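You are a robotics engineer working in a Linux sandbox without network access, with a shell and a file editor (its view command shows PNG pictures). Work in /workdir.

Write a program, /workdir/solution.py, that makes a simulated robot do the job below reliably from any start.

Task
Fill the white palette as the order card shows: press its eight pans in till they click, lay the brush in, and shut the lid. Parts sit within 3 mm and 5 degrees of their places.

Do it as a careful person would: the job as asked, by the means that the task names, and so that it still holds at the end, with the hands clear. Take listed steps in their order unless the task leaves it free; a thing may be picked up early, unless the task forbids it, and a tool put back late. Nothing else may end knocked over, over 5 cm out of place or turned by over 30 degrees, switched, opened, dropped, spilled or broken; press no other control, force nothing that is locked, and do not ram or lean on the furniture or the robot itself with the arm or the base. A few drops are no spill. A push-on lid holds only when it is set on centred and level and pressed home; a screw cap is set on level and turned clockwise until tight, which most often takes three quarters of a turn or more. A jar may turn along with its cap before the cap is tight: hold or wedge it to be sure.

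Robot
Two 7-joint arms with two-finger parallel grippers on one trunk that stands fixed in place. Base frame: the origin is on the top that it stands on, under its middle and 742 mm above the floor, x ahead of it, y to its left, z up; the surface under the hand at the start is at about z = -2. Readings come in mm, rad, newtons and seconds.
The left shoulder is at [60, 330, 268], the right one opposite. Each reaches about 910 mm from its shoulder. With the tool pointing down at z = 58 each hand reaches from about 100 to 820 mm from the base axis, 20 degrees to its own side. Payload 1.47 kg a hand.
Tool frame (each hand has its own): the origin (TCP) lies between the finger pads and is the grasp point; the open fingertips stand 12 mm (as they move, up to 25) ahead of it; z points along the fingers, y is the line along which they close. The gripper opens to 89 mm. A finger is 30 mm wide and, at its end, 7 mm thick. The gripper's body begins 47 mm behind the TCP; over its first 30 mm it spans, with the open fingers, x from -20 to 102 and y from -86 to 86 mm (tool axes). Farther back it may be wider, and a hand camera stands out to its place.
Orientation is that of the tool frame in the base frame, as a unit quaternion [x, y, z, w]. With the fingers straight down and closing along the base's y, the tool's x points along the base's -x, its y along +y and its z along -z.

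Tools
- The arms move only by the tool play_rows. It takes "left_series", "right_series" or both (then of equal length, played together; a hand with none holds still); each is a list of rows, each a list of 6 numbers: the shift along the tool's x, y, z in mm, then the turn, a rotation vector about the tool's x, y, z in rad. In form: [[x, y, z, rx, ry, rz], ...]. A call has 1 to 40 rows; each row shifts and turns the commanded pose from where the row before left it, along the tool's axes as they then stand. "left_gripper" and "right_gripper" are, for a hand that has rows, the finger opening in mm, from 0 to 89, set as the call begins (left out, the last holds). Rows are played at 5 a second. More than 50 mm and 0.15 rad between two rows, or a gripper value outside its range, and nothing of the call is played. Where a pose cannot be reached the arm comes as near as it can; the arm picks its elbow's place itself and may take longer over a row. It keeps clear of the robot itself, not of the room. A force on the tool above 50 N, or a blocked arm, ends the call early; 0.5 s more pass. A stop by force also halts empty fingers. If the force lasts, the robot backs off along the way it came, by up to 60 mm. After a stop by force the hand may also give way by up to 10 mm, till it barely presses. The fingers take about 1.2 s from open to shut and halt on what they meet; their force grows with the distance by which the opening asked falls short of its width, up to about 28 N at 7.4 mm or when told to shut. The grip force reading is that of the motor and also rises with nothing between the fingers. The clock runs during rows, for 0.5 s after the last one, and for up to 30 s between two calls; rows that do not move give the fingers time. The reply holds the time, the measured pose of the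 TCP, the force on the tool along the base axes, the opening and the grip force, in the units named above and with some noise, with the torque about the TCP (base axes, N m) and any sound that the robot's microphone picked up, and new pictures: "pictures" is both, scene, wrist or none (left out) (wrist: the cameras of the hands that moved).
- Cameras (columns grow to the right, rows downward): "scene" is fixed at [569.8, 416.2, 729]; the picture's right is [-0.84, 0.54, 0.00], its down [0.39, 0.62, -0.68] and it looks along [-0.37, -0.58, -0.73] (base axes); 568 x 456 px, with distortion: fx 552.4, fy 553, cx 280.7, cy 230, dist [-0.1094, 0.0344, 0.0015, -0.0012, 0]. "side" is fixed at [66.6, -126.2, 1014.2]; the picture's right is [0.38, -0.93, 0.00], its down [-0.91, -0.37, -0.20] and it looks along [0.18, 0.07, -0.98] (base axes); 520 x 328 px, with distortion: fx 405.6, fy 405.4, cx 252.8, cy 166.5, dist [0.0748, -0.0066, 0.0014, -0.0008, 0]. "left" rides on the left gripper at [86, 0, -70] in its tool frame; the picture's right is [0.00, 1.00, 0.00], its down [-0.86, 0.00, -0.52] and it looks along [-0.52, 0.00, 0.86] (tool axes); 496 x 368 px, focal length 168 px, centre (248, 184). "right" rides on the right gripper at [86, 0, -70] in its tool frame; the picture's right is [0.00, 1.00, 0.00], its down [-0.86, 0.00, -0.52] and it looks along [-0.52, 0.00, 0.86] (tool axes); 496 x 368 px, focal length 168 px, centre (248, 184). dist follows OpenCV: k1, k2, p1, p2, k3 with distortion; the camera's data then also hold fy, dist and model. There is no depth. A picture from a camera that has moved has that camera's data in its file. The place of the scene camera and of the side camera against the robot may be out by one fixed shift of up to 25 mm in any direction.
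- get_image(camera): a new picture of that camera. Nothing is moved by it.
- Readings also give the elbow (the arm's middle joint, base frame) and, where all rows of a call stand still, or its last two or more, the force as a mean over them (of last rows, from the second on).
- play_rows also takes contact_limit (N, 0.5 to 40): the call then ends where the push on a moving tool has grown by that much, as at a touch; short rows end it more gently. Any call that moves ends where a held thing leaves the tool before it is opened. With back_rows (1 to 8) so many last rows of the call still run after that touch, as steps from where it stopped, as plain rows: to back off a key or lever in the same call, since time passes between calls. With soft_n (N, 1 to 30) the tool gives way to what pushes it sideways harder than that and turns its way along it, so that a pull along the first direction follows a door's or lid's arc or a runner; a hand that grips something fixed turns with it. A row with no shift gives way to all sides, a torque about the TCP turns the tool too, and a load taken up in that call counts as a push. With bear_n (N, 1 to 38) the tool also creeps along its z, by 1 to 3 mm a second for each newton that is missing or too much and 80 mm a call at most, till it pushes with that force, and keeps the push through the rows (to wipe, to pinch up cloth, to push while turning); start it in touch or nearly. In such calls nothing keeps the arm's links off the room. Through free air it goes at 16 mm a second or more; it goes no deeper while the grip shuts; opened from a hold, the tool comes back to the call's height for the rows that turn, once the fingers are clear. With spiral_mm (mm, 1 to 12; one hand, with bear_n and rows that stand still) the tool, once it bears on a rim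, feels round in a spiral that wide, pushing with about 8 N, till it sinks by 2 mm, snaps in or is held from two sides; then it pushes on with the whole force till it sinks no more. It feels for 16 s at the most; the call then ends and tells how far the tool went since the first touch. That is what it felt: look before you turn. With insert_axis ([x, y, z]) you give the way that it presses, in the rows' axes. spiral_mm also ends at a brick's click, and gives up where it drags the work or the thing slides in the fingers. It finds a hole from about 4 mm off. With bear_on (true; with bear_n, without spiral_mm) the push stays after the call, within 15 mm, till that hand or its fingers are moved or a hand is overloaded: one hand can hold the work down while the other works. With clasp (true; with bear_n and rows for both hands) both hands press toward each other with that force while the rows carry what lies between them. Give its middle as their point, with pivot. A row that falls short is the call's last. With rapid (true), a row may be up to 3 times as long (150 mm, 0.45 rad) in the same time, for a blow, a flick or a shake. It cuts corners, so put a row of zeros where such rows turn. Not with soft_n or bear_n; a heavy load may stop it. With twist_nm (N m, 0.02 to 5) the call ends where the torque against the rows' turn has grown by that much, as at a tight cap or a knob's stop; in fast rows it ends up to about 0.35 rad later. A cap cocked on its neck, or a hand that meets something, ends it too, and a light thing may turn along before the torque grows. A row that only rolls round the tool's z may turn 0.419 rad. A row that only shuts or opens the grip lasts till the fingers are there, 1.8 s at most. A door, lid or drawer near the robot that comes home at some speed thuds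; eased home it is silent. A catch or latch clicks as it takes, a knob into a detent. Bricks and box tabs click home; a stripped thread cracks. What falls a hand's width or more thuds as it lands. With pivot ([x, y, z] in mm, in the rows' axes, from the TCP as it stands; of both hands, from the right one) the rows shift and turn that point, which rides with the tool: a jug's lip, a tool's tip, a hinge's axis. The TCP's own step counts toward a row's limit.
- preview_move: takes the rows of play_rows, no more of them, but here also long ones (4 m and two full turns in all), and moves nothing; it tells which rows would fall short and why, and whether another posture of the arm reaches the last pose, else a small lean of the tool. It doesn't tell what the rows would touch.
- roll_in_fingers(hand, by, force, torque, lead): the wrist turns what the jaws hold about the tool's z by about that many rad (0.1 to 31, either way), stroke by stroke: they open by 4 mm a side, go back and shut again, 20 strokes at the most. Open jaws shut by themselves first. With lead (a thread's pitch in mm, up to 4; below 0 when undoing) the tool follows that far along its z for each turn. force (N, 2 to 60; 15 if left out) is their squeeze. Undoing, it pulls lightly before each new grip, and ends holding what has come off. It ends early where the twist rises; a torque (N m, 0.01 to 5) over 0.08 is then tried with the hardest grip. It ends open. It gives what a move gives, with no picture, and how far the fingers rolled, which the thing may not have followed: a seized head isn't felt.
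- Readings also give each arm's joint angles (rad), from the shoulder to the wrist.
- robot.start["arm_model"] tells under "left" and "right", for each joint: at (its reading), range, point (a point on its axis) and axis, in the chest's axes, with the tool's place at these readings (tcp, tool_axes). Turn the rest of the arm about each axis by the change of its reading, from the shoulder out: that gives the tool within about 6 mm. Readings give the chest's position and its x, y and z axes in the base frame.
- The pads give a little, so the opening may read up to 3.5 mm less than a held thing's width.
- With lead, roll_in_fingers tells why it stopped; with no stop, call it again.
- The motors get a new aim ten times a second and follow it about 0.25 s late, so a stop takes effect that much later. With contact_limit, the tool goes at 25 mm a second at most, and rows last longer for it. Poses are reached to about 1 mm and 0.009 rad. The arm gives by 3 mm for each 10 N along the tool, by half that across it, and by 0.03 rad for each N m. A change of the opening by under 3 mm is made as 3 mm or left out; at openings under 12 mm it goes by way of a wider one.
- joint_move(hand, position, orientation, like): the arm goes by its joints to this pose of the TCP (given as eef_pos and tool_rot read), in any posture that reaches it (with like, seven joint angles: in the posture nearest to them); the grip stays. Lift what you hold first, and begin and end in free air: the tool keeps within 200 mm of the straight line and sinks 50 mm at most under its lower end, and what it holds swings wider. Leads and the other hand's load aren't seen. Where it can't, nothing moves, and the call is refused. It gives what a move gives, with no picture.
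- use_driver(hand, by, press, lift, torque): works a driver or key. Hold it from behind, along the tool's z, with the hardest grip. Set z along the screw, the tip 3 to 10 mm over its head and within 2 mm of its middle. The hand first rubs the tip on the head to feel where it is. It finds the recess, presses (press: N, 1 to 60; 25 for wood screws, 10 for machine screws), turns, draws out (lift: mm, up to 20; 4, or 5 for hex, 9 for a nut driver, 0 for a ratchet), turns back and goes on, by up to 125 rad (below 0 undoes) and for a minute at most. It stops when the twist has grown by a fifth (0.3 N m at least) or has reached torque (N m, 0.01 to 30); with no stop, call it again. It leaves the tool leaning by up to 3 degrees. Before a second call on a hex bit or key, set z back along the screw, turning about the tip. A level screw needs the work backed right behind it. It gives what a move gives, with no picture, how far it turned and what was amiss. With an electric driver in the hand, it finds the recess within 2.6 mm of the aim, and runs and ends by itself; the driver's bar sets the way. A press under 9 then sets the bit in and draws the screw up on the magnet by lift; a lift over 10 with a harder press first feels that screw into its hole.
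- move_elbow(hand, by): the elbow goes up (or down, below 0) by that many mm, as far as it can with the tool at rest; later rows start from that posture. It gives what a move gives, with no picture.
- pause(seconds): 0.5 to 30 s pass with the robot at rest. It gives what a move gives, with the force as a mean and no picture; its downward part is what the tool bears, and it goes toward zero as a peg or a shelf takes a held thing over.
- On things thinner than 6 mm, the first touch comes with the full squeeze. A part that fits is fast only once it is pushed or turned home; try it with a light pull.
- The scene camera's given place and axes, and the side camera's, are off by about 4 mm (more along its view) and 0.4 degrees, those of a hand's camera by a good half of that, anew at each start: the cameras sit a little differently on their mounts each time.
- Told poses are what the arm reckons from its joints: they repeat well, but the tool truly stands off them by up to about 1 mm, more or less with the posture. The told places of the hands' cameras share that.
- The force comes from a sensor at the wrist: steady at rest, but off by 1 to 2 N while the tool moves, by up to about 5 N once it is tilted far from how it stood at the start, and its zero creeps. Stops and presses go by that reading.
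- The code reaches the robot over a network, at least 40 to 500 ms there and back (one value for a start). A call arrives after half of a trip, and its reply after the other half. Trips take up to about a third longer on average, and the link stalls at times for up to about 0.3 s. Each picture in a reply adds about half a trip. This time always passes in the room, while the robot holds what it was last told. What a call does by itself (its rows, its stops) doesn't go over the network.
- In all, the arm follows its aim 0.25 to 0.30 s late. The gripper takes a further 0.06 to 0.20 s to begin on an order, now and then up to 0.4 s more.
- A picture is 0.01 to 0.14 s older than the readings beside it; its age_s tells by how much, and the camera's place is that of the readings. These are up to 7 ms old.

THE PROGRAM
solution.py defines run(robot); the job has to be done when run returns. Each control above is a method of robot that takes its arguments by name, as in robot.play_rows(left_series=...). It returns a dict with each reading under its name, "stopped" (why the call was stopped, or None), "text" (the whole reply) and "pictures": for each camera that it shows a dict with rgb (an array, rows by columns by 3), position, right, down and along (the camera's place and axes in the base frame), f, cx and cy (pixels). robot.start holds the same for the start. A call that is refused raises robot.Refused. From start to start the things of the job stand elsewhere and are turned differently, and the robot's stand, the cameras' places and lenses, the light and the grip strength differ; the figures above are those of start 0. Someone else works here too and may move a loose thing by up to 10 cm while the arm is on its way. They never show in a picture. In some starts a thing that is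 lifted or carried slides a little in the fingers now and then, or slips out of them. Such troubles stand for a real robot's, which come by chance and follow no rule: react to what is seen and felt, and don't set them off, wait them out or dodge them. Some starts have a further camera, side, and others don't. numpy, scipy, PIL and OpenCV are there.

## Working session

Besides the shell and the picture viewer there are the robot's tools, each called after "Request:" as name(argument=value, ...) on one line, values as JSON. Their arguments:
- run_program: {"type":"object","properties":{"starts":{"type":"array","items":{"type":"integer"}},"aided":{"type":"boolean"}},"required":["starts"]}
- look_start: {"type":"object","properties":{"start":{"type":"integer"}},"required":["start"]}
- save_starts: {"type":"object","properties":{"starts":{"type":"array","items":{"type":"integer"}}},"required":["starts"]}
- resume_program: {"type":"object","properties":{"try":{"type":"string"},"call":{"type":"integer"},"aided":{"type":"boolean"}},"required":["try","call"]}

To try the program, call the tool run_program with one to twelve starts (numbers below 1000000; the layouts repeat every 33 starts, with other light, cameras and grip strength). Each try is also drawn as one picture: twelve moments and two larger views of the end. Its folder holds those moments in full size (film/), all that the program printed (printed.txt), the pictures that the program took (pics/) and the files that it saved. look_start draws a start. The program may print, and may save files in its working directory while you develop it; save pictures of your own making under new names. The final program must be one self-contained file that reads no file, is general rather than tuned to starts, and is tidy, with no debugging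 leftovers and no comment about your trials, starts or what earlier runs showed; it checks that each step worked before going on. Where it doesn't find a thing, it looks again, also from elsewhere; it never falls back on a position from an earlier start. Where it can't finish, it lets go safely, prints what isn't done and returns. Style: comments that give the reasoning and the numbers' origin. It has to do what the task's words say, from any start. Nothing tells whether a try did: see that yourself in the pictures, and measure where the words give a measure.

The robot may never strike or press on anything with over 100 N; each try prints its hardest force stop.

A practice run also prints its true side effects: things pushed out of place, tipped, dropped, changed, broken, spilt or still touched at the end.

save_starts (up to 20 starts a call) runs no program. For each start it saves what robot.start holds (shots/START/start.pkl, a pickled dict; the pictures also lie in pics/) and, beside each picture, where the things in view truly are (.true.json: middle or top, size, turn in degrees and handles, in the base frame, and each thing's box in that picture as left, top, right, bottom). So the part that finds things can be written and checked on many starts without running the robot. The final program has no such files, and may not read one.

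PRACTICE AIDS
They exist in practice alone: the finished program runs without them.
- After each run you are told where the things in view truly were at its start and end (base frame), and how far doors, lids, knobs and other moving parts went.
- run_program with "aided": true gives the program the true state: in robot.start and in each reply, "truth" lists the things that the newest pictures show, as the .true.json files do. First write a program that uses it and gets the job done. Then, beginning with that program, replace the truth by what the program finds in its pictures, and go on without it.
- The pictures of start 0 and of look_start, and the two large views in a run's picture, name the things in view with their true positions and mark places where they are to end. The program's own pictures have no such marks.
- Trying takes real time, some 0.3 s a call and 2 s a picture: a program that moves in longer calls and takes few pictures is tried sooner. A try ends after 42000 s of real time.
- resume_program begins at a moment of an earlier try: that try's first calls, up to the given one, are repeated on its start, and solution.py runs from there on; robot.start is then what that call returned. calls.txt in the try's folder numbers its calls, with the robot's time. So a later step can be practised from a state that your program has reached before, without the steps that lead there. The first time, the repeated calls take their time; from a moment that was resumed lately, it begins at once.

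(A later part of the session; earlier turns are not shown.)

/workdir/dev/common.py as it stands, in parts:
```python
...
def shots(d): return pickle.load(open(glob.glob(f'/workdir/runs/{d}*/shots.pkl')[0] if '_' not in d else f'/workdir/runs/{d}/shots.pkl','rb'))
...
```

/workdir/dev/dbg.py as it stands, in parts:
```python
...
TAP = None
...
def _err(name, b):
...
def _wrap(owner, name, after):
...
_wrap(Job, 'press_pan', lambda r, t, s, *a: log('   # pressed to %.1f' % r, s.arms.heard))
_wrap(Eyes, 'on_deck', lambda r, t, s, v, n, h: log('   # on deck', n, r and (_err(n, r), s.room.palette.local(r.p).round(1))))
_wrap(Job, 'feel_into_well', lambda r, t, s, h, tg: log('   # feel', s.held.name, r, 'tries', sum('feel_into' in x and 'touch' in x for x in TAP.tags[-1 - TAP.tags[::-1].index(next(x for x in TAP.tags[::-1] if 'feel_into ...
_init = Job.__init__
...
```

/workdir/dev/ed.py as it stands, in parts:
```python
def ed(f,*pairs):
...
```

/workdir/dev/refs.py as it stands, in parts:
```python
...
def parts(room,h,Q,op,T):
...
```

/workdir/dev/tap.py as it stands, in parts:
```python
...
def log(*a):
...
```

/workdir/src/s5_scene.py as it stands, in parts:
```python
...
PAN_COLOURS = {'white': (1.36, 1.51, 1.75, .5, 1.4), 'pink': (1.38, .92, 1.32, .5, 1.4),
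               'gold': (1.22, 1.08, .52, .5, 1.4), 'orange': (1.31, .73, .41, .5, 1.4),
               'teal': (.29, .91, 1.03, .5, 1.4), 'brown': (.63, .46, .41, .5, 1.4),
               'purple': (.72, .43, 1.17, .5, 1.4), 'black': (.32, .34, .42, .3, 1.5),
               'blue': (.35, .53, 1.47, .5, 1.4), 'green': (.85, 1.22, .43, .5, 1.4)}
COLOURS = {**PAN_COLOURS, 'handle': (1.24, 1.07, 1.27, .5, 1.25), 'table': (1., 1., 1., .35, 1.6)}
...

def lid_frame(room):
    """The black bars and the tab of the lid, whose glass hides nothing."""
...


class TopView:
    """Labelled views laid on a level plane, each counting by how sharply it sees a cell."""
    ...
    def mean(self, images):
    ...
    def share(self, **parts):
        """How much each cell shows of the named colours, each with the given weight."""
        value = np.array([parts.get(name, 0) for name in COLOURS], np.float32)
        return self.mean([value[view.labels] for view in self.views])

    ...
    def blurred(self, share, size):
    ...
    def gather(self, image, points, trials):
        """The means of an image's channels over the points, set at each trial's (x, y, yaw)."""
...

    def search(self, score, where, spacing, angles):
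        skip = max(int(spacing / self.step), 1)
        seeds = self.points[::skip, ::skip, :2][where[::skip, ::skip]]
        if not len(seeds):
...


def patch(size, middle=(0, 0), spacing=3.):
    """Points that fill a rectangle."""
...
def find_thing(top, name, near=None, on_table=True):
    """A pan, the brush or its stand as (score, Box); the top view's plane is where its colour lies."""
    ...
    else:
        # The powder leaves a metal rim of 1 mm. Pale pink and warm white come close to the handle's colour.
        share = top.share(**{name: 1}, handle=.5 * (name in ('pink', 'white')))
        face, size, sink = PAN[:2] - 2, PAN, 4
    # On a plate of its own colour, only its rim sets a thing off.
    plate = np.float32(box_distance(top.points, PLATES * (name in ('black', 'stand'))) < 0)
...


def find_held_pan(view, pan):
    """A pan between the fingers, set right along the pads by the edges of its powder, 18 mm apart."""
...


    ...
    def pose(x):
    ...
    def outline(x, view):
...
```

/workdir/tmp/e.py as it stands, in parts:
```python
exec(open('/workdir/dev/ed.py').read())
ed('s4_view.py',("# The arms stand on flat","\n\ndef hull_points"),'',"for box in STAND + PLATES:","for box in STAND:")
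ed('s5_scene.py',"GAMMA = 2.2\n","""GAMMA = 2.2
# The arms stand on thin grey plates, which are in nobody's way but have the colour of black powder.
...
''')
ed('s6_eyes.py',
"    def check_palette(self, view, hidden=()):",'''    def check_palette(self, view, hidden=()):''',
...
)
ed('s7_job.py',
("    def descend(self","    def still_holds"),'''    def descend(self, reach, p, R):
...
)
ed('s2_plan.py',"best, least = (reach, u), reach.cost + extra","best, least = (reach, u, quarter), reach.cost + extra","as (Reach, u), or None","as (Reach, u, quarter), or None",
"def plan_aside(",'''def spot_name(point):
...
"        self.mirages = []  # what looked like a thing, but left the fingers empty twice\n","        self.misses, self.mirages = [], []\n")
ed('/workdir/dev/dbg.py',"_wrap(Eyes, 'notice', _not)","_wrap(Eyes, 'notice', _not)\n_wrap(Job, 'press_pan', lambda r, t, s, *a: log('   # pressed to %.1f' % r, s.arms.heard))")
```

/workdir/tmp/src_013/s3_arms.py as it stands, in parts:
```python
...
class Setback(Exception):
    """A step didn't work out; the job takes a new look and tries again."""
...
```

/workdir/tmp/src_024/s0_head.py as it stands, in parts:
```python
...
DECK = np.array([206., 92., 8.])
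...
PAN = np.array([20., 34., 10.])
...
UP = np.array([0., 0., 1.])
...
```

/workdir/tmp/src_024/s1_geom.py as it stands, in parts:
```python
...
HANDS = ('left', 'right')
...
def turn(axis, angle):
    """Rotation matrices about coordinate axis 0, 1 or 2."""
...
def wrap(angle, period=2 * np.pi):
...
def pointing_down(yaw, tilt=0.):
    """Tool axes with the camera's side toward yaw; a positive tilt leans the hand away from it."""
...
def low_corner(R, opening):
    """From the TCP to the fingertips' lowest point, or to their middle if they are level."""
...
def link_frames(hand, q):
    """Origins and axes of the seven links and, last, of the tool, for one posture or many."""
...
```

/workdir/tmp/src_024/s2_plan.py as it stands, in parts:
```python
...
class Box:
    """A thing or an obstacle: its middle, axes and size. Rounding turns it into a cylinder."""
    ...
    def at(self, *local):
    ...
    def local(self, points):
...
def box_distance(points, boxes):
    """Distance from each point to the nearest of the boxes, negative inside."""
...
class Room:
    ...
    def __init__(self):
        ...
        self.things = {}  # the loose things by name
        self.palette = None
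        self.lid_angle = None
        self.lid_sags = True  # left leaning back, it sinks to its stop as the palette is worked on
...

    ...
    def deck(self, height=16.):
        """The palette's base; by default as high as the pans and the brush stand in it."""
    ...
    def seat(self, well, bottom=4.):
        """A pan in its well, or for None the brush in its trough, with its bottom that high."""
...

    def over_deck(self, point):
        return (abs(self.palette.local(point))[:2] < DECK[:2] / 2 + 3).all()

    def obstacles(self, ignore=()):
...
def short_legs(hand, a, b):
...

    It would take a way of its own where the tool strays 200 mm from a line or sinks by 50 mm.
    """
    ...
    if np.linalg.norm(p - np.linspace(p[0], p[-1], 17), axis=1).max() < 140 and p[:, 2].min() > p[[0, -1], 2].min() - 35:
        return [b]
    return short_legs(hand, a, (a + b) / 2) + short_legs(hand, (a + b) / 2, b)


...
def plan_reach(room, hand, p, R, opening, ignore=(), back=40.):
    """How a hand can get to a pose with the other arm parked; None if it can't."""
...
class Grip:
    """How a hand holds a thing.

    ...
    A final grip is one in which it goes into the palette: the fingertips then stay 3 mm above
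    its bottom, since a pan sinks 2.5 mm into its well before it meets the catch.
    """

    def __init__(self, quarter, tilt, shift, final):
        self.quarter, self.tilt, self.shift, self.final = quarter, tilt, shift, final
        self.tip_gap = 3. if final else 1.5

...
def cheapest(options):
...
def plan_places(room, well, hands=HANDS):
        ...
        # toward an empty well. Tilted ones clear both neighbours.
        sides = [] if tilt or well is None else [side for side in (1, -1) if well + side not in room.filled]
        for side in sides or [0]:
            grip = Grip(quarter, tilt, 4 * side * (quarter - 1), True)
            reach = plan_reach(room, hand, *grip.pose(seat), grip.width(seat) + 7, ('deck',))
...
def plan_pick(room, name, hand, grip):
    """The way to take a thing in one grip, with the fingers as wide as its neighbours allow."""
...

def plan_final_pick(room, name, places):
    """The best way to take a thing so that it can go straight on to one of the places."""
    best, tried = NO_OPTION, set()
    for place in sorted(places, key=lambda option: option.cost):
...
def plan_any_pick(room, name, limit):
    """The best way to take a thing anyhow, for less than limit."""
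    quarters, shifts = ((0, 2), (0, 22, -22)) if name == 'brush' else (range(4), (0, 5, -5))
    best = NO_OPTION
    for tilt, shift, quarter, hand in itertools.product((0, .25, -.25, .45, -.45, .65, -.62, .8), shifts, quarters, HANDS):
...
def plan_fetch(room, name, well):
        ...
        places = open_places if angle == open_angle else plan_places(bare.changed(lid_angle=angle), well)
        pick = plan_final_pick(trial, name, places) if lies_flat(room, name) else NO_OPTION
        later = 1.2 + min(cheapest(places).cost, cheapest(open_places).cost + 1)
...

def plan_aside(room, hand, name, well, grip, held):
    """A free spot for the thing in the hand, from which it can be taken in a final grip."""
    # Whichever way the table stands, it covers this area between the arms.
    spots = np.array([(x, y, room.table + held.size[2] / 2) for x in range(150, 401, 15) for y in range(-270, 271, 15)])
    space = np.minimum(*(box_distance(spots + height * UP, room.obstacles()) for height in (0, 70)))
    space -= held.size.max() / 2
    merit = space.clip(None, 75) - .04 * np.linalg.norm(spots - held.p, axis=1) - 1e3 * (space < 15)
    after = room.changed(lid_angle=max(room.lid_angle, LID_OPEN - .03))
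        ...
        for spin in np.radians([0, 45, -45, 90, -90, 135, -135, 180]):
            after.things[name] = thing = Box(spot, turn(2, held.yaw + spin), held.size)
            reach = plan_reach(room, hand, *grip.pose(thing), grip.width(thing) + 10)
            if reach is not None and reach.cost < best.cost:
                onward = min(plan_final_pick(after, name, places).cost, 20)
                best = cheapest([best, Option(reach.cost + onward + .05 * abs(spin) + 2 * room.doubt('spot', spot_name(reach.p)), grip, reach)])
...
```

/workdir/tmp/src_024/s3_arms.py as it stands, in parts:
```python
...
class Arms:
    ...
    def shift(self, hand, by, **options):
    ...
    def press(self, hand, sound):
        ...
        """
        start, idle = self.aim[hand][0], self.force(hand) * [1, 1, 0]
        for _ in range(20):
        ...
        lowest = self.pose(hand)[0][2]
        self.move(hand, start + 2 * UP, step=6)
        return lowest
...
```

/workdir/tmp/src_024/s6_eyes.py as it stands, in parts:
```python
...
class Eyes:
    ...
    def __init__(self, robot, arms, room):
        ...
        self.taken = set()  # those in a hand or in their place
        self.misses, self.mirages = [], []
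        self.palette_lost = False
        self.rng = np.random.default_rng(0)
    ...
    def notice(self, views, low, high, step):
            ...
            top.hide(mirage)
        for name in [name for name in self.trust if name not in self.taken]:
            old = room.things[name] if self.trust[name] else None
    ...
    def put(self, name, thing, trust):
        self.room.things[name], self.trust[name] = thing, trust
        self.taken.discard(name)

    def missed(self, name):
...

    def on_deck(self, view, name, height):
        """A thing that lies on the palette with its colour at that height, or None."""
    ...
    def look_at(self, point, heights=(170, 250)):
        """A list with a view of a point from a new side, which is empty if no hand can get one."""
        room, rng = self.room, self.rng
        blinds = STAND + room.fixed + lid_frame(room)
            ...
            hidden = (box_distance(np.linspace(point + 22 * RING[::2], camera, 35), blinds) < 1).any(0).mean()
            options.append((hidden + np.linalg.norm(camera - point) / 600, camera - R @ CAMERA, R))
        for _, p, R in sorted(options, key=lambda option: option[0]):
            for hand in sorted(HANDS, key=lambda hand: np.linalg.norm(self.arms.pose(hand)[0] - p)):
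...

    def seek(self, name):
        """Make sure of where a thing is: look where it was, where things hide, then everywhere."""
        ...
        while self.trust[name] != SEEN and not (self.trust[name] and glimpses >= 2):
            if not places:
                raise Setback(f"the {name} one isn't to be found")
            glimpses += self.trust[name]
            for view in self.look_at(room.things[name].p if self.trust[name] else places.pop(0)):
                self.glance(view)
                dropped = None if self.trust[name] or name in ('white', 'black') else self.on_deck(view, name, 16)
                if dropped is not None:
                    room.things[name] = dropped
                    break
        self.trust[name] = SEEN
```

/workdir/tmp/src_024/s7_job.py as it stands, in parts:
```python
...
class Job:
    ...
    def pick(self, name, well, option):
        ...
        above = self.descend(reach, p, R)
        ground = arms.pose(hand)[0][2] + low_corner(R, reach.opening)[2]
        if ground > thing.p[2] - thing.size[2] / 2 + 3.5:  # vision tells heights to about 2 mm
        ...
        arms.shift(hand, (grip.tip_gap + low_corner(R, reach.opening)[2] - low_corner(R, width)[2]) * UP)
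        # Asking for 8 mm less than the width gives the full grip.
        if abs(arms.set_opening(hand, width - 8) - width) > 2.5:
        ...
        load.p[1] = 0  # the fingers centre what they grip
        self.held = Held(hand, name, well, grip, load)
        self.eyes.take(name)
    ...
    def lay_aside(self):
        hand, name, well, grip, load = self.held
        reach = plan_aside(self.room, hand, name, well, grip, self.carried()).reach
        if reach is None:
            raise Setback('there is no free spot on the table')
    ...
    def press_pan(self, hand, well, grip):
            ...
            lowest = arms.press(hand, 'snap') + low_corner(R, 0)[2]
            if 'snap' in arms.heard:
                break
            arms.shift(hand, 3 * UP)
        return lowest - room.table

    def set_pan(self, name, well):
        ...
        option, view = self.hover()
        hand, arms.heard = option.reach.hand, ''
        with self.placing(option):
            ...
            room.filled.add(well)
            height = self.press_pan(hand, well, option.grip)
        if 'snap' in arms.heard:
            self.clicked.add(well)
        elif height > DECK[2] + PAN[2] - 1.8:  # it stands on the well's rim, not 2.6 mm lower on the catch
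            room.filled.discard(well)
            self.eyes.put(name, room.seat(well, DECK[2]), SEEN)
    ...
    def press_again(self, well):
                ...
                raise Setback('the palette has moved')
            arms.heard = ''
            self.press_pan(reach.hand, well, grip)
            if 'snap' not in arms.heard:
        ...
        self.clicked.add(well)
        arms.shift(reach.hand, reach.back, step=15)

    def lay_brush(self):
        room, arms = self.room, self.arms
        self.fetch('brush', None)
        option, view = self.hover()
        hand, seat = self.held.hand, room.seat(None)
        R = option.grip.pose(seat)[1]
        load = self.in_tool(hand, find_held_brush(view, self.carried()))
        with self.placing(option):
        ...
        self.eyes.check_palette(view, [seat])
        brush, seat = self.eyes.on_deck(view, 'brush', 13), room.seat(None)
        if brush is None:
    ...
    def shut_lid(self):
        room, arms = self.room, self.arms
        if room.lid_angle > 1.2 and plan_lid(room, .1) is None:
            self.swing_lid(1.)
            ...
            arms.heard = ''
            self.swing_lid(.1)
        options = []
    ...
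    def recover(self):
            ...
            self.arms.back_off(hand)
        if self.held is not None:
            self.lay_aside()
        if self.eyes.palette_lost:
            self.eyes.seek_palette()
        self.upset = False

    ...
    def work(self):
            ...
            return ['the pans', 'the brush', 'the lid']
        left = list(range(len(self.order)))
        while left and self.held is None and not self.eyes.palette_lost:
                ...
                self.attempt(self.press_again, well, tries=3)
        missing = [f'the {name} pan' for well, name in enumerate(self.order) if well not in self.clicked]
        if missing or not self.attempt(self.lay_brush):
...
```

```bash
cd /workdir && python - <<'E'
exec(open('/workdir/dev/ed.py').read())
ed('s5_scene.py',
'''    def search(self, score, where, spacing, angles):
''','''    def search(self, score, where, spacing, angles):
        """The best (score, x, y, yaw): first on a grid of that spacing, then ever more finely."""
''',
'def find_held_pan(view, pan):',
'''def find_face(top, size, where, usual, usual_yaw):
    """A plain rectangle whose four edges lie in the same place in all views, as (score, x, y, yaw).

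    usual tells how much to take off in each cell for one that lies square to usual_yaw.
    """
    field = count = 0
    for view, pixels, weight in zip(top.views, top.pixels, top.weights):
        image = cv2.GaussianBlur(lookup(view.tones, pixels), (0, 0), .7) * np.float32([1, 1, 3])
        dy, dx = np.gradient(image, axis=(0, 1))
        slope, seen = np.sqrt((dx * dx + dy * dy).sum(2)) + 1e-6, np.float32(weight > .05)
        # An edge's direction goes by the doubled angle, so it doesn't matter which side is brighter.
        # Its strength levels off above 3 % a mm, so a faint edge counts nearly as much as a stark one.
        edges = np.dstack([(dx * dx - dy * dy).sum(2), (2 * dx * dy).sum(2), slope ** 2])
        field, count = field + edges * (seen / slope / (slope + .03))[..., None], count + seen
    field = np.dstack([field / count.clip(2)[..., None], np.float32(usual)])
    sides = [(sense, patch(size[:2] * along, side * size[:2] * along[::-1] / 2, 2))
             for sense, along in ((1, (0, 1)), (-1, (1, 0))) for side in (1, -1)]

    def score(trials):
        doubled = np.stack([np.cos(2 * trials[:, 2]), np.sin(2 * trials[:, 2])])
        fits = np.array([sense * (top.gather(field, points, trials)[:2] * doubled).sum(0) for sense, points in sides])
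        busy, known = top.gather(field, patch(size - 9), trials)[2:]
        return (fits.mean(0) + fits.min(0) - busy) / 2 - known * (abs(wrap(trials[:, 2] - usual_yaw, np.pi / 2)) < .25)

    return top.search(score, where & (top.blurred(field[..., 2], 30) > .2), 2, np.radians(np.arange(0, 180, 10)))


def find_dropped_pan(views, room, name, low, high, hidden):
    """A pan with any face up as (score, Box); the size tells how it lies.

    Its bare metal mirrors the room and has no colour of its own, so it is found by its outline.
    It may lie on the table or, on the palette, in a hollow, on the deck or on other pans.
    """
    score, pan = find_thing(TopView(views, room.table + 9, low, high, 1.2, [*hidden, room.deck(12), *lid_frame(room)]), name)
    found = [(.45 * score, pan)]  # colour alone has the last word only where no outline is clear
    for order, ground in itertools.product(([0, 1, 2], [2, 1, 0], [2, 0, 1]), (0, 4, 9, 14)):
        size = PAN[order]
        top = TopView(views, room.table + ground + size[2], low, high, 1., hidden)
        below = top.points * [1, 1, 0] + (room.table + 9) * UP
        beside = box_distance(below, [room.deck()])
        # The palette's own lines make rectangles, too, above all the wells, whether empty or filled.
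        wells = np.maximum(top.share(black=1) * (beside < 0), box_distance(below, map(room.seat, room.filled)) < 3)
        score, x, y, yaw = find_face(top, size, beside < 15 if ground else beside > 3,
                                     .15 * (beside < 30) + .4 * wells, room.palette.yaw)
        ground = max(ground, DECK[2]) * room.over_deck(np.array([x, y, 0]))
        found.append((score, Box((x, y, room.table + ground + size[2] / 2), turn(2, yaw), size)))
    return max(found, key=lambda pair: pair[0])


def faces_forward(views, pan, name):
    """Whether the powder is on the face to which the pan's thinnest axis points."""
    thin, evidence = pan.size.argmin(), 0
    face = np.insert(patch(np.delete(pan.size, thin) - 11), thin, PAN[2] / 2, axis=1) @ pan.R.T
    for view in views:
        facing = pan.local(view.origin)[thin] / np.linalg.norm(view.origin - pan.p)
        points = pan.p + np.sign(facing) * face
        share = view.sample(label_values(**powder_labels(name))[view.labels], points).mean()
        if name == 'white' and thin == 2:  # metal that mirrors the ceiling is white too, but less evenly so
            share *= view.sample(view.tones, points)[:, 2].std() < .01
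        evidence += facing * view.sample(view.free, points).min() * (share - .35)
    return evidence >= 0


def find_held_pan(view, pan):''',
'''        value = np.array([parts.get(name, 0) for name in COLOURS], np.float32)
        return self.mean([value[view.labels] for view in self.views])''',
'''        return self.mean([label_values(**parts)[view.labels] for view in self.views])''',
'def lid_frame(room):',
'''def label_values(**parts):
    return np.array([parts.get(name, 0) for name in COLOURS], np.float32)


def powder_labels(name):
    """How much each label counts for a pan. Pale pink and warm white come close to the handle's colour."""
    return {name: 1, 'handle': .5 * (name in ('pink', 'white'))}


def lid_frame(room):''',
('        # The powder leaves a metal rim','    # On a plate of'),
'''        share, face, size, sink = top.share(**powder_labels(name)), PAN[:2] - 2, PAN, 4  # the rim is 1 mm wide
''')
ed('s6_eyes.py',
'''        self.misses, self.mirages = [], []
''','''        self.dropped = set()  # the pans that may lie any way up
        self.misses, self.mirages = [], []
''',
'if name not in self.taken]:','if name not in self.taken | self.dropped]:',
'''        self.room.things[name], self.trust[name] = thing, trust
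        self.taken.discard(name)
''','''        if trust == MISSING and name in PAN_COLOURS:
            self.dropped.add(name)
        self.room.things[name], self.trust[name] = thing, MISSING if name in self.dropped else trust
        self.taken.discard(name)
''',
('    def on_deck(self','        room, rng = self.room'),
'''    def brush_on_deck(self, view):
        """The brush if it lies on the palette, else None."""
        room = self.room
        hidden = [room.seat(well) for well in room.filled] + lid_frame(room)
        top = TopView([view], room.table + 13, room.palette.p[:2] - 150, room.palette.p[:2] + 150, 1., hidden)
        score, brush = find_thing(top, 'brush', on_table=False)
        return brush if score > LEAST_SCORE and room.over_deck(brush.p) else None

    def look_at(self, point, heights=(170, 250), side=(0, 0, 0)):
        """A list with a new view of a point, from that side if possible; empty if no hand can get one."""
''',
'''            options.append((hidden + np.linalg.norm(camera - point) / 600, camera - R @ CAMERA, R))
''','''            distance = np.linalg.norm(camera - point)
            options.append((hidden + distance / 600 - (camera - point) @ side / distance / 2, camera - R @ CAMERA, R))
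''',
'    def seek(self, name):',
'''    def examine(self, name, place):
        """Look for a dropped pan round a place from three sides, then closely for how it lies."""
        room, pan = self.room, Box(place, np.eye(3), PAN)
        for half, heights in ((170, (170, 220)), (45, (110, 170))):
            views = [view for side in (pan.R[:, 0], pan.R[:, 1], -pan.R[:, 0]) for view in self.look_at(pan.p, heights, side)]
            if not views:
                return
            area = pan.p[:2] - half, pan.p[:2] + half
            self.notice(views, pan.p[:2] - 200, pan.p[:2] + 200, 1.2)
            others = [Box(box.p, box.R, box.size + 2) for other, box in room.things.items() if self.trust[other]]
            score, pan = find_dropped_pan(views, room, name, *area, others + self.mirages + room.fixed)
            if score < .2:  # pans score 0.3 to 0.55, and the palette's lines 0.15 at most
                return
            room.things[name] = pan
        forward, flat = faces_forward(views, pan, name), pan.size[2] == PAN[2]
        pan.R = pan.R @ turn(2, np.pi * (not forward))
        room.rolls[name], self.trust[name] = 2 * (not forward) if flat else 1, SEEN
        if not room.rolls[name] and not room.over_deck(pan.p):
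            self.dropped.remove(name)

    def seek(self, name):''',
('''            if not places:
                raise Setback(f"the {name}''',None),
'''            if not places:
                # The next search takes nothing for granted and, for a pan, goes by the other sign.
                self.misses, self.mirages = [], []
                self.dropped ^= {name} & set(PAN_COLOURS)
                room.rolls[name] = 0
                raise Setback(f"the {name} one isn't to be found")
            if name in self.dropped:
                self.examine(name, places.pop(0))
                continue
            glimpses += self.trust[name]
            for view in self.look_at(room.things[name].p if self.trust[name] else places.pop(0)):
                self.glance(view)
                brush = self.brush_on_deck(view) if name == 'brush' and not self.trust[name] else None
                if brush is not None:
                    self.put(name, brush, SEEN)
        self.trust[name] = SEEN
''')
ed('s2_plan.py',
'''        self.palette = None
''','''        self.rolls = collections.Counter()  # the quarter turns that a fallen pan needs to lie powder up
        self.palette = None
''',
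'''    def over_deck(self, point):
        return (abs(self.palette.local(point))[:2] < DECK[:2] / 2 + 3).all()''',
'''    def over_deck(self, point):
        """Whether a pan with its middle there must lie at least partly on the palette."""
        return (abs(self.palette.local(point))[:2] < DECK[:2] / 2 + 8).all()''',
('    It would take a way of its own','        return [b]'),
'''    It would take a way of its own where the tool strays 200 mm from a line or sinks by 50 mm, and
    it refuses to tilt a load by more than 1 rad at a time.
    """
    p, R = link_frames(hand, np.linspace(a, b, 17))[-1]
    if (np.linalg.norm(p - np.linspace(p[0], p[-1], 17), axis=1).max() < 140
            and p[:, 2].min() > p[[0, -1], 2].min() - 35 and np.ptp(np.arcsin(R[:, 2, 0])) < .85):
''',
'''    its bottom, since a pan sinks 2.5 mm into its well before it meets the catch.
    """

    def __init__(self, quarter, tilt, shift, final):
        self.quarter, self.tilt, self.shift, self.final = quarter, tilt, shift, final
''','''    its bottom, since a pan sinks 2.5 mm into its well before it meets the catch. In a rolling
    grip a pan is laid down a quarter turn on, with that face up which looked along its x.
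    """

    def __init__(self, quarter, tilt, shift, final, rolling=False):
        self.quarter, self.tilt, self.shift, self.final, self.rolling = quarter, tilt, shift, final, rolling
''',
'''        sides = [] if tilt or well is None else [side for side in (1, -1) if well + side not in room.filled]
        for side in sides or [0]:
''','''        for side in [0] if tilt or well is None else [side for side in (1, -1) if well + side not in room.filled]:
''',
'''def plan_final_pick(room, name, places):
    """The best way to take a thing so that it can go straight on to one of the places."""
''','''def plan_onward_pick(room, name, places):
    """The best way to take a thing so that it can go straight on to one of the places, or be righted."""
    if room.rolls[name]:
        # The hand leans toward the powder and holds the pan by its upper corner, so that the
        # fingertips stand out by only 2.5 mm beyond the face on which it is to lie.
        grip = Grip(0, -.55, room.things[name].size[0] / 2 - 20, False, rolling=True)
        pick = cheapest(plan_pick(room, name, hand, grip) for hand in HANDS)
        return pick._replace(cost=pick.cost + cheapest(places).cost)
''',
'''    quarters, shifts = ((0, 2), (0, 22, -22)) if name == 'brush' else (range(4), (0, 5, -5))
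''','''    quarters = (0, 2) if name == 'brush' or room.rolls[name] == 1 else range(4)  # no finger on the powder
    shifts = (0, 22, -22) if name == 'brush' else (0, 5, -5, 10, -10)
''',
'pick = plan_final_pick(trial','pick = plan_onward_pick(trial',
('def plan_aside(','    # Whichever way'),
'''def plan_aside(room, held, carried):
    """A free spot for the thing in the hand, from which it can be taken in the grip that it needs next."""
    hand, name, well, grip, load = held
''',
'room.table + held.size[2] / 2','room.table + load.size[2] / 2',
'held.size.max()','load.size.max()','spots - held.p','spots - carried.p',
'''thing = Box(spot, turn(2, held.yaw + spin), held.size)
            reach = plan_reach(room, hand, *grip.pose(thing), grip.width(thing) + 10)
''','''thing = Box(spot, turn(2, carried.yaw + spin), load.size)
            R, width = thing.R @ load.R.T, grip.width(thing)
            p = spot - R @ load.p
            p[2] = max(p[2], room.table - low_corner(R, width)[2])
            reach = plan_reach(room, hand, p, R, width + 10)
''',
'min(plan_final_pick(after','min(plan_onward_pick(after')
ed('s3_arms.py',
('        start, idle = self.aim','        self.move(hand, start + 2'),
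'''        start, idle, lowest = self.aim[hand][0], self.force(hand) * [1, 1, 0], self.pose(hand)[0][2]
        with contextlib.suppress(Setback):  # the jolt as a catch gives way may stop the call
            for _ in range(20):
                force = self.force(hand) - idle
                if sound in self.heard or force[2] > 42:  # catches take about 35 N at most, and calls stop at 50 N
                    break
                # A millimetre adds 3.3 N at most. Under load the tool also strays sideways and would
                # drag the palette, so it gives way to that force.
                self.shift(hand, np.r_[.15 * force[:2], -min(3.5, (47 - force[2]) / 3.3)], rest=2)
                lowest = min(lowest, self.pose(hand)[0][2])
''')
ed('s7_job.py',
('        ground = arms.pose(hand)[0][2] + low','        # Asking for 8 mm'),
'''        felt, ground = arms.pose(hand)[0][2] + low_corner(R, reach.opening)[2], thing.p[2] - thing.size[2] / 2
        if not room.over_deck(thing.p):  # there they may as well have landed in a hollow or on a pan
            if felt > ground + 3.5:  # vision tells heights to about 2 mm
                self.eyes.trust[name] = MISSING
                raise Setback(f'the hand is stopped on its way to the {name} one')
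            ground = felt
        rise = max(ground - felt, 0) + grip.tip_gap
        arms.shift(hand, (rise + low_corner(R, reach.opening)[2] - low_corner(R, width)[2]) * UP)
''',
'''        self.held = Held(hand''','''        if grip.rolling:
            load = Box(load.p, load.R @ turn(1, np.pi / 2), load.size[::-1])
            room.rolls[name] -= 1
        self.held = Held(hand''',
'''        hand, name, well, grip, load = self.held
        reach = plan_aside(self.room, hand, name, well, grip, self.carried()).reach
''','''        hand, load, reach = self.held.hand, self.held.load, plan_aside(self.room, self.held, self.carried()).reach
''',
"hand, arms.heard = option.reach.hand, ''","hand = option.reach.hand",
'''        if 'snap' in arms.heard:
            self.clicked.add(well)
        elif height > DECK[2] + PAN[2] - 1.8:  # it stands on the well's rim, not 2.6 mm lower on the catch
''','''        if 'snap' not in arms.heard and height > DECK[2] + PAN[2] - 1.8:  # on the rim, not 2.6 mm lower on the catch
''',
'''            arms.heard = ''
            self.press_pan''','''            self.press_pan''',
'''        self.clicked.add(well)
        arms.shift(reach.hand, reach.back, step=15)
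''','''        arms.shift(reach.hand, reach.back, step=15)

    def fill(self, well):
        if well not in self.room.filled:
            self.set_pan(self.order[well], well)
        if 'snap' not in self.arms.heard:
            self.press_again(well)
        self.clicked.add(well)
''',
"self.eyes.on_deck(view, 'brush', 13)","self.eyes.brush_on_deck(view)",
'''        if room.lid_angle > 1.2 and plan''','''        if 'click' in arms.heard:
            return
        if room.lid_angle > 1.2 and plan''',
'''            arms.heard = ''
            self.swing_lid(.1)''','''            self.swing_lid(.1)''',
('        left = list(range(len(self.order)))','        missing = ['),
'''        for _ in range(2):  # a pan that fails gets another turn once the others are out of its way
            left = sorted(set(range(len(self.order))) - self.clicked)
            while left and (not self.upset or self.attempt(self.recover, tries=3)):
                # The row grows from one pan outward, so that each new pan has an empty well beside it.
                well = min([well for well in left if {well - 1, well + 1} & self.room.filled] or left, key=self.effort)
                left.remove(well)
                self.arms.heard = ''
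                self.attempt(self.fill, well)
''',
'''        if self.held is not None:
            with contextlib.suppress(Setback):
                arms.touch''','''        if self.held is not None:
            self.attempt(self.recover, tries=2)
        if self.held is not None:
            with contextlib.suppress(Setback):
                arms.touch''')
ed('/workdir/dev/dbg.py',
("_wrap(Eyes, 'on_deck'","_wrap(Job, 'feel"),
'''_wrap(Eyes, 'brush_on_deck', lambda r, t, s, v: log('   # on deck', r and (_err('brush', r), s.room.palette.local(r.p).round(1))))
def _dr(r, t, V, room, n, lo, hi, hid):
    log('   # dropped', n, len(V), 'views score %.2f' % r[0], r[1].size, _err(n, r[1]), 'pal', room.palette.local(r[1].p).round(), '%.1fs' % t)
    TAP.shots[-1]['drop'] = (n, len(V), lo, hi, [(b.p, b.R, b.size) for b in hid], set(room.filled), room.palette.p, room.palette.R, room.lid_angle, dict(JOB.eyes.offset), dict(JOB.eyes.table_colour))
_wrap(None, 'find_dropped_pan', _dr)
_wrap(None, 'faces_forward', lambda r, t, *a: log('   # forward', r))
''')
E
grep -n "plan_final_pick\|plan_aside" dev/*.py | cut -c1-170
cat > dev/x_tumble.py <<'E'

# experiment: every pan is let go once, tilted, over the table or the palette
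_hover = Job.hover; _gone = set(); _rng = np.random.default_rng(1)
def _h(job):
    hand, name, well, grip, load = job.held; room, arms = job.room, job.arms
    if name in _gone: return _hover(job)
    _gone.add(name); rng = np.random.default_rng(int(abs(room.palette.p[0]) * 100) + len(_gone)); deck = len(_gone) % 3 == 0
    for _ in range(300):
        spot = room.palette.at(rng.uniform(-100, 100), rng.uniform(-45, 30), 0) if deck else np.array([rng.uniform(120, 420), rng.uniform(-300, 300), room.table])
        if not deck and box_distance(spot, room.obstacles()) < 45: continue
        R = pointing_down(rng.uniform(0, 7), grip.tilt + (name != 'brush') * rng.choice([-1, 1]) * rng.uniform(.3, 1.25)) @ turn(0, rng.uniform(-.3, .3))
        r = plan_reach(room, hand, spot + rng.uniform(50, 65) * UP, R, 50, back=10.)
        if r is not None and r.cost < 1: break
    arms.approach(r, load); arms.set_opening(hand, 50)
    raise Setback('let go')
Job.hover = _h
E
dev/mk.sh dev/x_tumble.py
```

```text
dev/dbg.py:23:_wrap(None, 'plan_aside', lambda r, t, *a: log('   # aside', _opt(r), r.reach and r.reach.p.round(), '%.1fs' % t))
dev/feas.py:41:            r=plan_aside(room,o.reach.hand,n,w,o.grip,th)
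2172 solution.py
```

Request:
run_program(starts=[9,17,32], aided=true)

```text
start 9: the program ran to its end; ended at 4796 s after 2623 calls; force stops 0; side effects: none; picture: runs/025_start9/film.png
truly, at the start (base frame, mm): refill palette middle [285.0, 184.0, 3.0], turned -72.0 degrees; double brush middle [116.0, -238.0, 3.0], turned -30.0 degrees; white eyeshadow pan middle [194.0, 14.0, 2.0], turned -153.0 degrees; pink eyeshadow pan middle [405.0, 450.0, 2.0], turned -66.0 degrees; gold eyeshadow pan middle [217.0, 478.0, 2.0], turned 27.0 degrees; orange eyeshadow pan middle [146.0, 174.0, 2.0], turned -9.0 degrees; teal eyeshadow pan middle [294.0, 341.0, 2.0], turned 128.0 degrees; brown eyeshadow pan middle [332.0, -64.0, 2.0], turned -30.0 degrees; purple eyeshadow pan middle [340.0, 30.0, 2.0], turned -72.0 degrees; black eyeshadow pan middle [325.0, 555.0, 2.0], turned -92.0 degrees; refill palette lid middle [362.0, 209.0, 40.0], turned to 125.8 degrees (shut 0.0, open 135.0); order card middle [591.0, 238.0, 130.0], turned -104.0 degrees; carton of empty palettes middle [605.0, 609.0, 52.0], turned -102.0 degrees; green eyeshadow pan middle [249.0, -39.0, 2.0], turned -96.0 degrees; blue eyeshadow pan middle [234.0, 367.0, 2.0], turned -99.0 degrees; carton of brushes middle [472.0, -291.0, 42.0], turned -87.0 degrees
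truly, at the end (base frame, mm): refill palette middle [288.0, 189.0, 3.0], turned -73.0 degrees; double brush middle [116.0, -238.0, 3.0], turned -30.0 degrees; white eyeshadow pan middle [286.0, -260.0, 2.0], turned 82.0 degrees; pink eyeshadow pan middle [249.0, 239.0, 6.0], turned 107.0 degrees; gold eyeshadow pan middle [242.0, 262.0, 6.0], turned -73.0 degrees; orange eyeshadow pan middle [263.0, 193.0, 6.0], turned 108.0 degrees; teal eyeshadow pan middle [270.0, 171.0, 6.0], turned -73.0 degrees; brown eyeshadow pan middle [277.0, 148.0, 6.0], turned 108.0 degrees; purple eyeshadow pan middle [284.0, 125.0, 6.0], turned 107.0 degrees; black eyeshadow pan middle [291.0, 102.0, 6.0], turned -73.0 degrees; refill palette lid middle [370.0, 214.0, 34.0], turned to 135.0 degrees (shut 0.0, open 135.0); blue eyeshadow pan middle [234.0, 367.0, 2.0], turned -99.0 degrees; green eyeshadow pan middle [249.0, -39.0, 2.0], turned -95.0 degrees; order card middle [591.0, 238.0, 130.0], turned -104.0 degrees; brush stand middle [209.0, -144.0, 5.0], turned -8.0 degrees
truly, parts that move: refill palette lid turns from 0 (shut) to 135 (open) degrees: 125.8 at the start, 125.8 to 135 on the way, 135 at the end
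Traceback (most recent call last):
  File "solution.py", line 2152, in run
    try: _run(TAP)
         ~~~~^^^^^
  File "solution.py", line 2048, in run
    undone = job.work()
  File "solution.py", line 2023, in work
    well = min([well for well in left if {well - 1, well + 1} & self.room.filled] or left, key=self.effort)
  File "solution.py", line 2013, in effort
    return plan_fetch(self.room, name, well)[0].cost if self.eyes.trust[name] else np.inf
           ~~~~~~~~~~^^^^^^^^^^^^^^^^^^^^^^^
  File "solution.py", line 2102, in do
    t = _time.process_time(); r = f(*a, **k)
                                  ~^^^^^^^^^
  File "solution.py", line 608, in plan_fetch
    del bare.things[name]
        ~~~~~~~~~~~^^^^^^
KeyError: 'white'

let go [36, 209, 398, 499, '..8']; the left arm finds no free way [707, 899, 2175, 2180, '..5']; the gold one keeps getting away [1287, 1997]; the right arm finds no free way [1380, 1595]; the white pan doesn't click [2435, 2477, 2514];
time 4795.9 cpu 438

start 17: the program ran to its end; ended at 6279 s after 3175 calls; force stops 0; side effects: none; picture: runs/025_start17/film.png
truly, at the start (base frame, mm): refill palette middle [268.0, 144.0, -1.0], turned 112.0 degrees; double brush middle [30.0, -109.0, -1.0], turned 157.0 degrees; white eyeshadow pan middle [347.0, -143.0, -2.0], turned -86.0 degrees; pink eyeshadow pan middle [440.0, 273.0, -2.0], turned 163.0 degrees; gold eyeshadow pan middle [287.0, 399.0, -2.0], turned -83.0 degrees; orange eyeshadow pan middle [433.0, 52.0, -2.0], turned 28.0 degrees; teal eyeshadow pan middle [137.0, 230.0, -2.0], turned -102.0 degrees; brown eyeshadow pan middle [184.0, 2.0, -2.0], turned -83.0 degrees; purple eyeshadow pan middle [106.0, -53.0, -2.0], turned -9.0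 degrees; black eyeshadow pan middle [243.0, 532.0, -2.0], turned -158.0 degrees; carton of empty palettes middle [591.0, 584.0, 48.0], turned -99.0 degrees; order card middle [620.0, 215.0, 125.0], turned -96.0 degrees; blue eyeshadow pan middle [232.0, 324.0, -2.0], turned -96.0 degrees; green eyeshadow pan middle [266.0, -81.0, -2.0], turned -93.0 degrees; refill palette lid middle [193.0, 115.0, 35.0], turned to 125.8 degrees (shut 0.0, open 135.0); carton of brushes middle [501.0, -322.0, 38.0], turned -84.0 degrees
truly, at the end (base frame, mm): refill palette middle [260.0, 137.0, -1.0], turned 118.0 degrees; double brush middle [30.0, -109.0, -1.0], turned 157.0 degrees; white eyeshadow pan middle [368.0, -142.0, 3.0], turned -134.0 degrees; pink eyeshadow pan middle [383.0, -91.0, 3.0], turned -102.0 degrees; gold eyeshadow pan middle [386.0, -49.0, -2.0], turned 168.0 degrees; orange eyeshadow pan middle [394.0, -118.0, -2.0], turned -144.0 degrees; teal eyeshadow pan middle [275.0, 158.0, 2.0], turned -62.0 degrees; brown eyeshadow pan middle [263.0, 180.0, 2.0], turned 118.0 degrees; purple eyeshadow pan middle [252.0, 201.0, 2.0], turned 118.0 degrees; black eyeshadow pan middle [241.0, 222.0, 2.0], turned 118.0 degrees
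truly, parts that move: refill palette lid turns from 0 (shut) to 135 (open) degrees: 125.8 at the start, 45.7 to 134.3 on the way, 128.8 at the end
let go [53, 300, 386, 1697, '..8']; the gold one keeps getting away [766, 1142, 1572]; the hand is stopped on its way to the gold one [1666, 1679, 1686, 3013, '..10']; the hand is stopped on its way to the orange one [1720, 1747, 3093, 3104, '..9']; the left arm finds no free way [1989, 2285]; the right arm finds no free way [2388, 2624]; Not done: the gold pan, the orange pan, the brush, the lid [3152];
time 6279.3 cpu 718

start 32: the program ran to its end; ended at 4778 s after 2243 calls; force stops 0; side effects: none; picture: runs/025_start32/film.png
truly, at the start (base frame, mm): refill palette middle [292.0, -114.0, 0.0], turned 153.0 degrees; double brush middle [304.0, -673.0, 0.0], turned -176.0 degrees; white eyeshadow pan middle [65.0, -572.0, -1.0], turned -87.0 degrees; pink eyeshadow pan middle [210.0, 132.0, -1.0], turned -105.0 degrees; gold eyeshadow pan middle [232.0, -342.0, -1.0], turned 171.0 degrees; orange eyeshadow pan middle [59.0, -416.0, -1.0], turned 78.0 degrees; teal eyeshadow pan middle [105.0, -31.0, -1.0], turned 73.0 degrees; brown eyeshadow pan middle [121.0, -444.0, -1.0], turned 152.0 degrees; purple eyeshadow pan middle [318.0, -340.0, -1.0], turned 106.0 degrees; black eyeshadow pan middle [239.0, 66.0, -1.0], turned 160.0 degrees; order card middle [558.0, -217.0, 126.0], turned -86.0 degrees; carton of empty palettes middle [456.0, 233.0, 49.0], turned -90.0 degrees; refill palette lid middle [255.0, -185.0, 37.0], turned to 125.8 degrees (shut 0.0, open 135.0); brush stand middle [222.0, -585.0, 1.0], turned 4.0 degrees; blue eyeshadow pan middle [142.0, -80.0, -1.0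], turned -87.0 degrees; green eyeshadow pan middle [239.0, -474.0, -1.0], turned -84.0 degrees
truly, at the end (base frame, mm): refill palette middle [297.0, -102.0, 0.0], turned 166.0 degrees; double brush middle [304.0, -673.0, 0.0], turned -176.0 degrees; white eyeshadow pan middle [384.0, -100.0, 3.0], turned -14.0 degrees; pink eyeshadow pan middle [361.0, -95.0, 3.0], turned 166.0 degrees; gold eyeshadow pan middle [338.0, -89.0, 3.0], turned 166.0 degrees; orange eyeshadow pan middle [315.0, -83.0, 3.0], turned -15.0 degrees; teal eyeshadow pan middle [291.0, -77.0, 3.0], turned 165.0 degrees; brown eyeshadow pan middle [346.0, -122.0, 8.0], turned -69.0 degrees; purple eyeshadow pan middle [257.0, 13.0, -1.0], turned 91.0 degrees; black eyeshadow pan middle [220.0, -63.0, 5.0], turned 165.0 degrees; blotter cup middle [126.0, 731.0, 39.0], turned -66.0 degrees; brush stand middle [222.0, -585.0, 1.0], turned 4.0 degrees; tester bottle middle [124.0, 1197.0, 36.0], turned -78.0 degrees
truly, parts that move: refill palette lid turns from 0 (shut) to 135 (open) degrees: 125.8 at the start, 125.8 to 130.8 on the way, 130.8 at the end
let go [34, 90, 219, 325, '..8']; the way down is no longer free [543]; the right arm finds no free way [618, 868, 2051, 2192, '..6']; the brown one isn't to be found [805, 939]; the left arm finds no free way [1032, 1156, 1645, 1664, '..7']; Not done: the brown pan, the brush, the lid [2199];
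time 4778.4 cpu 495
```

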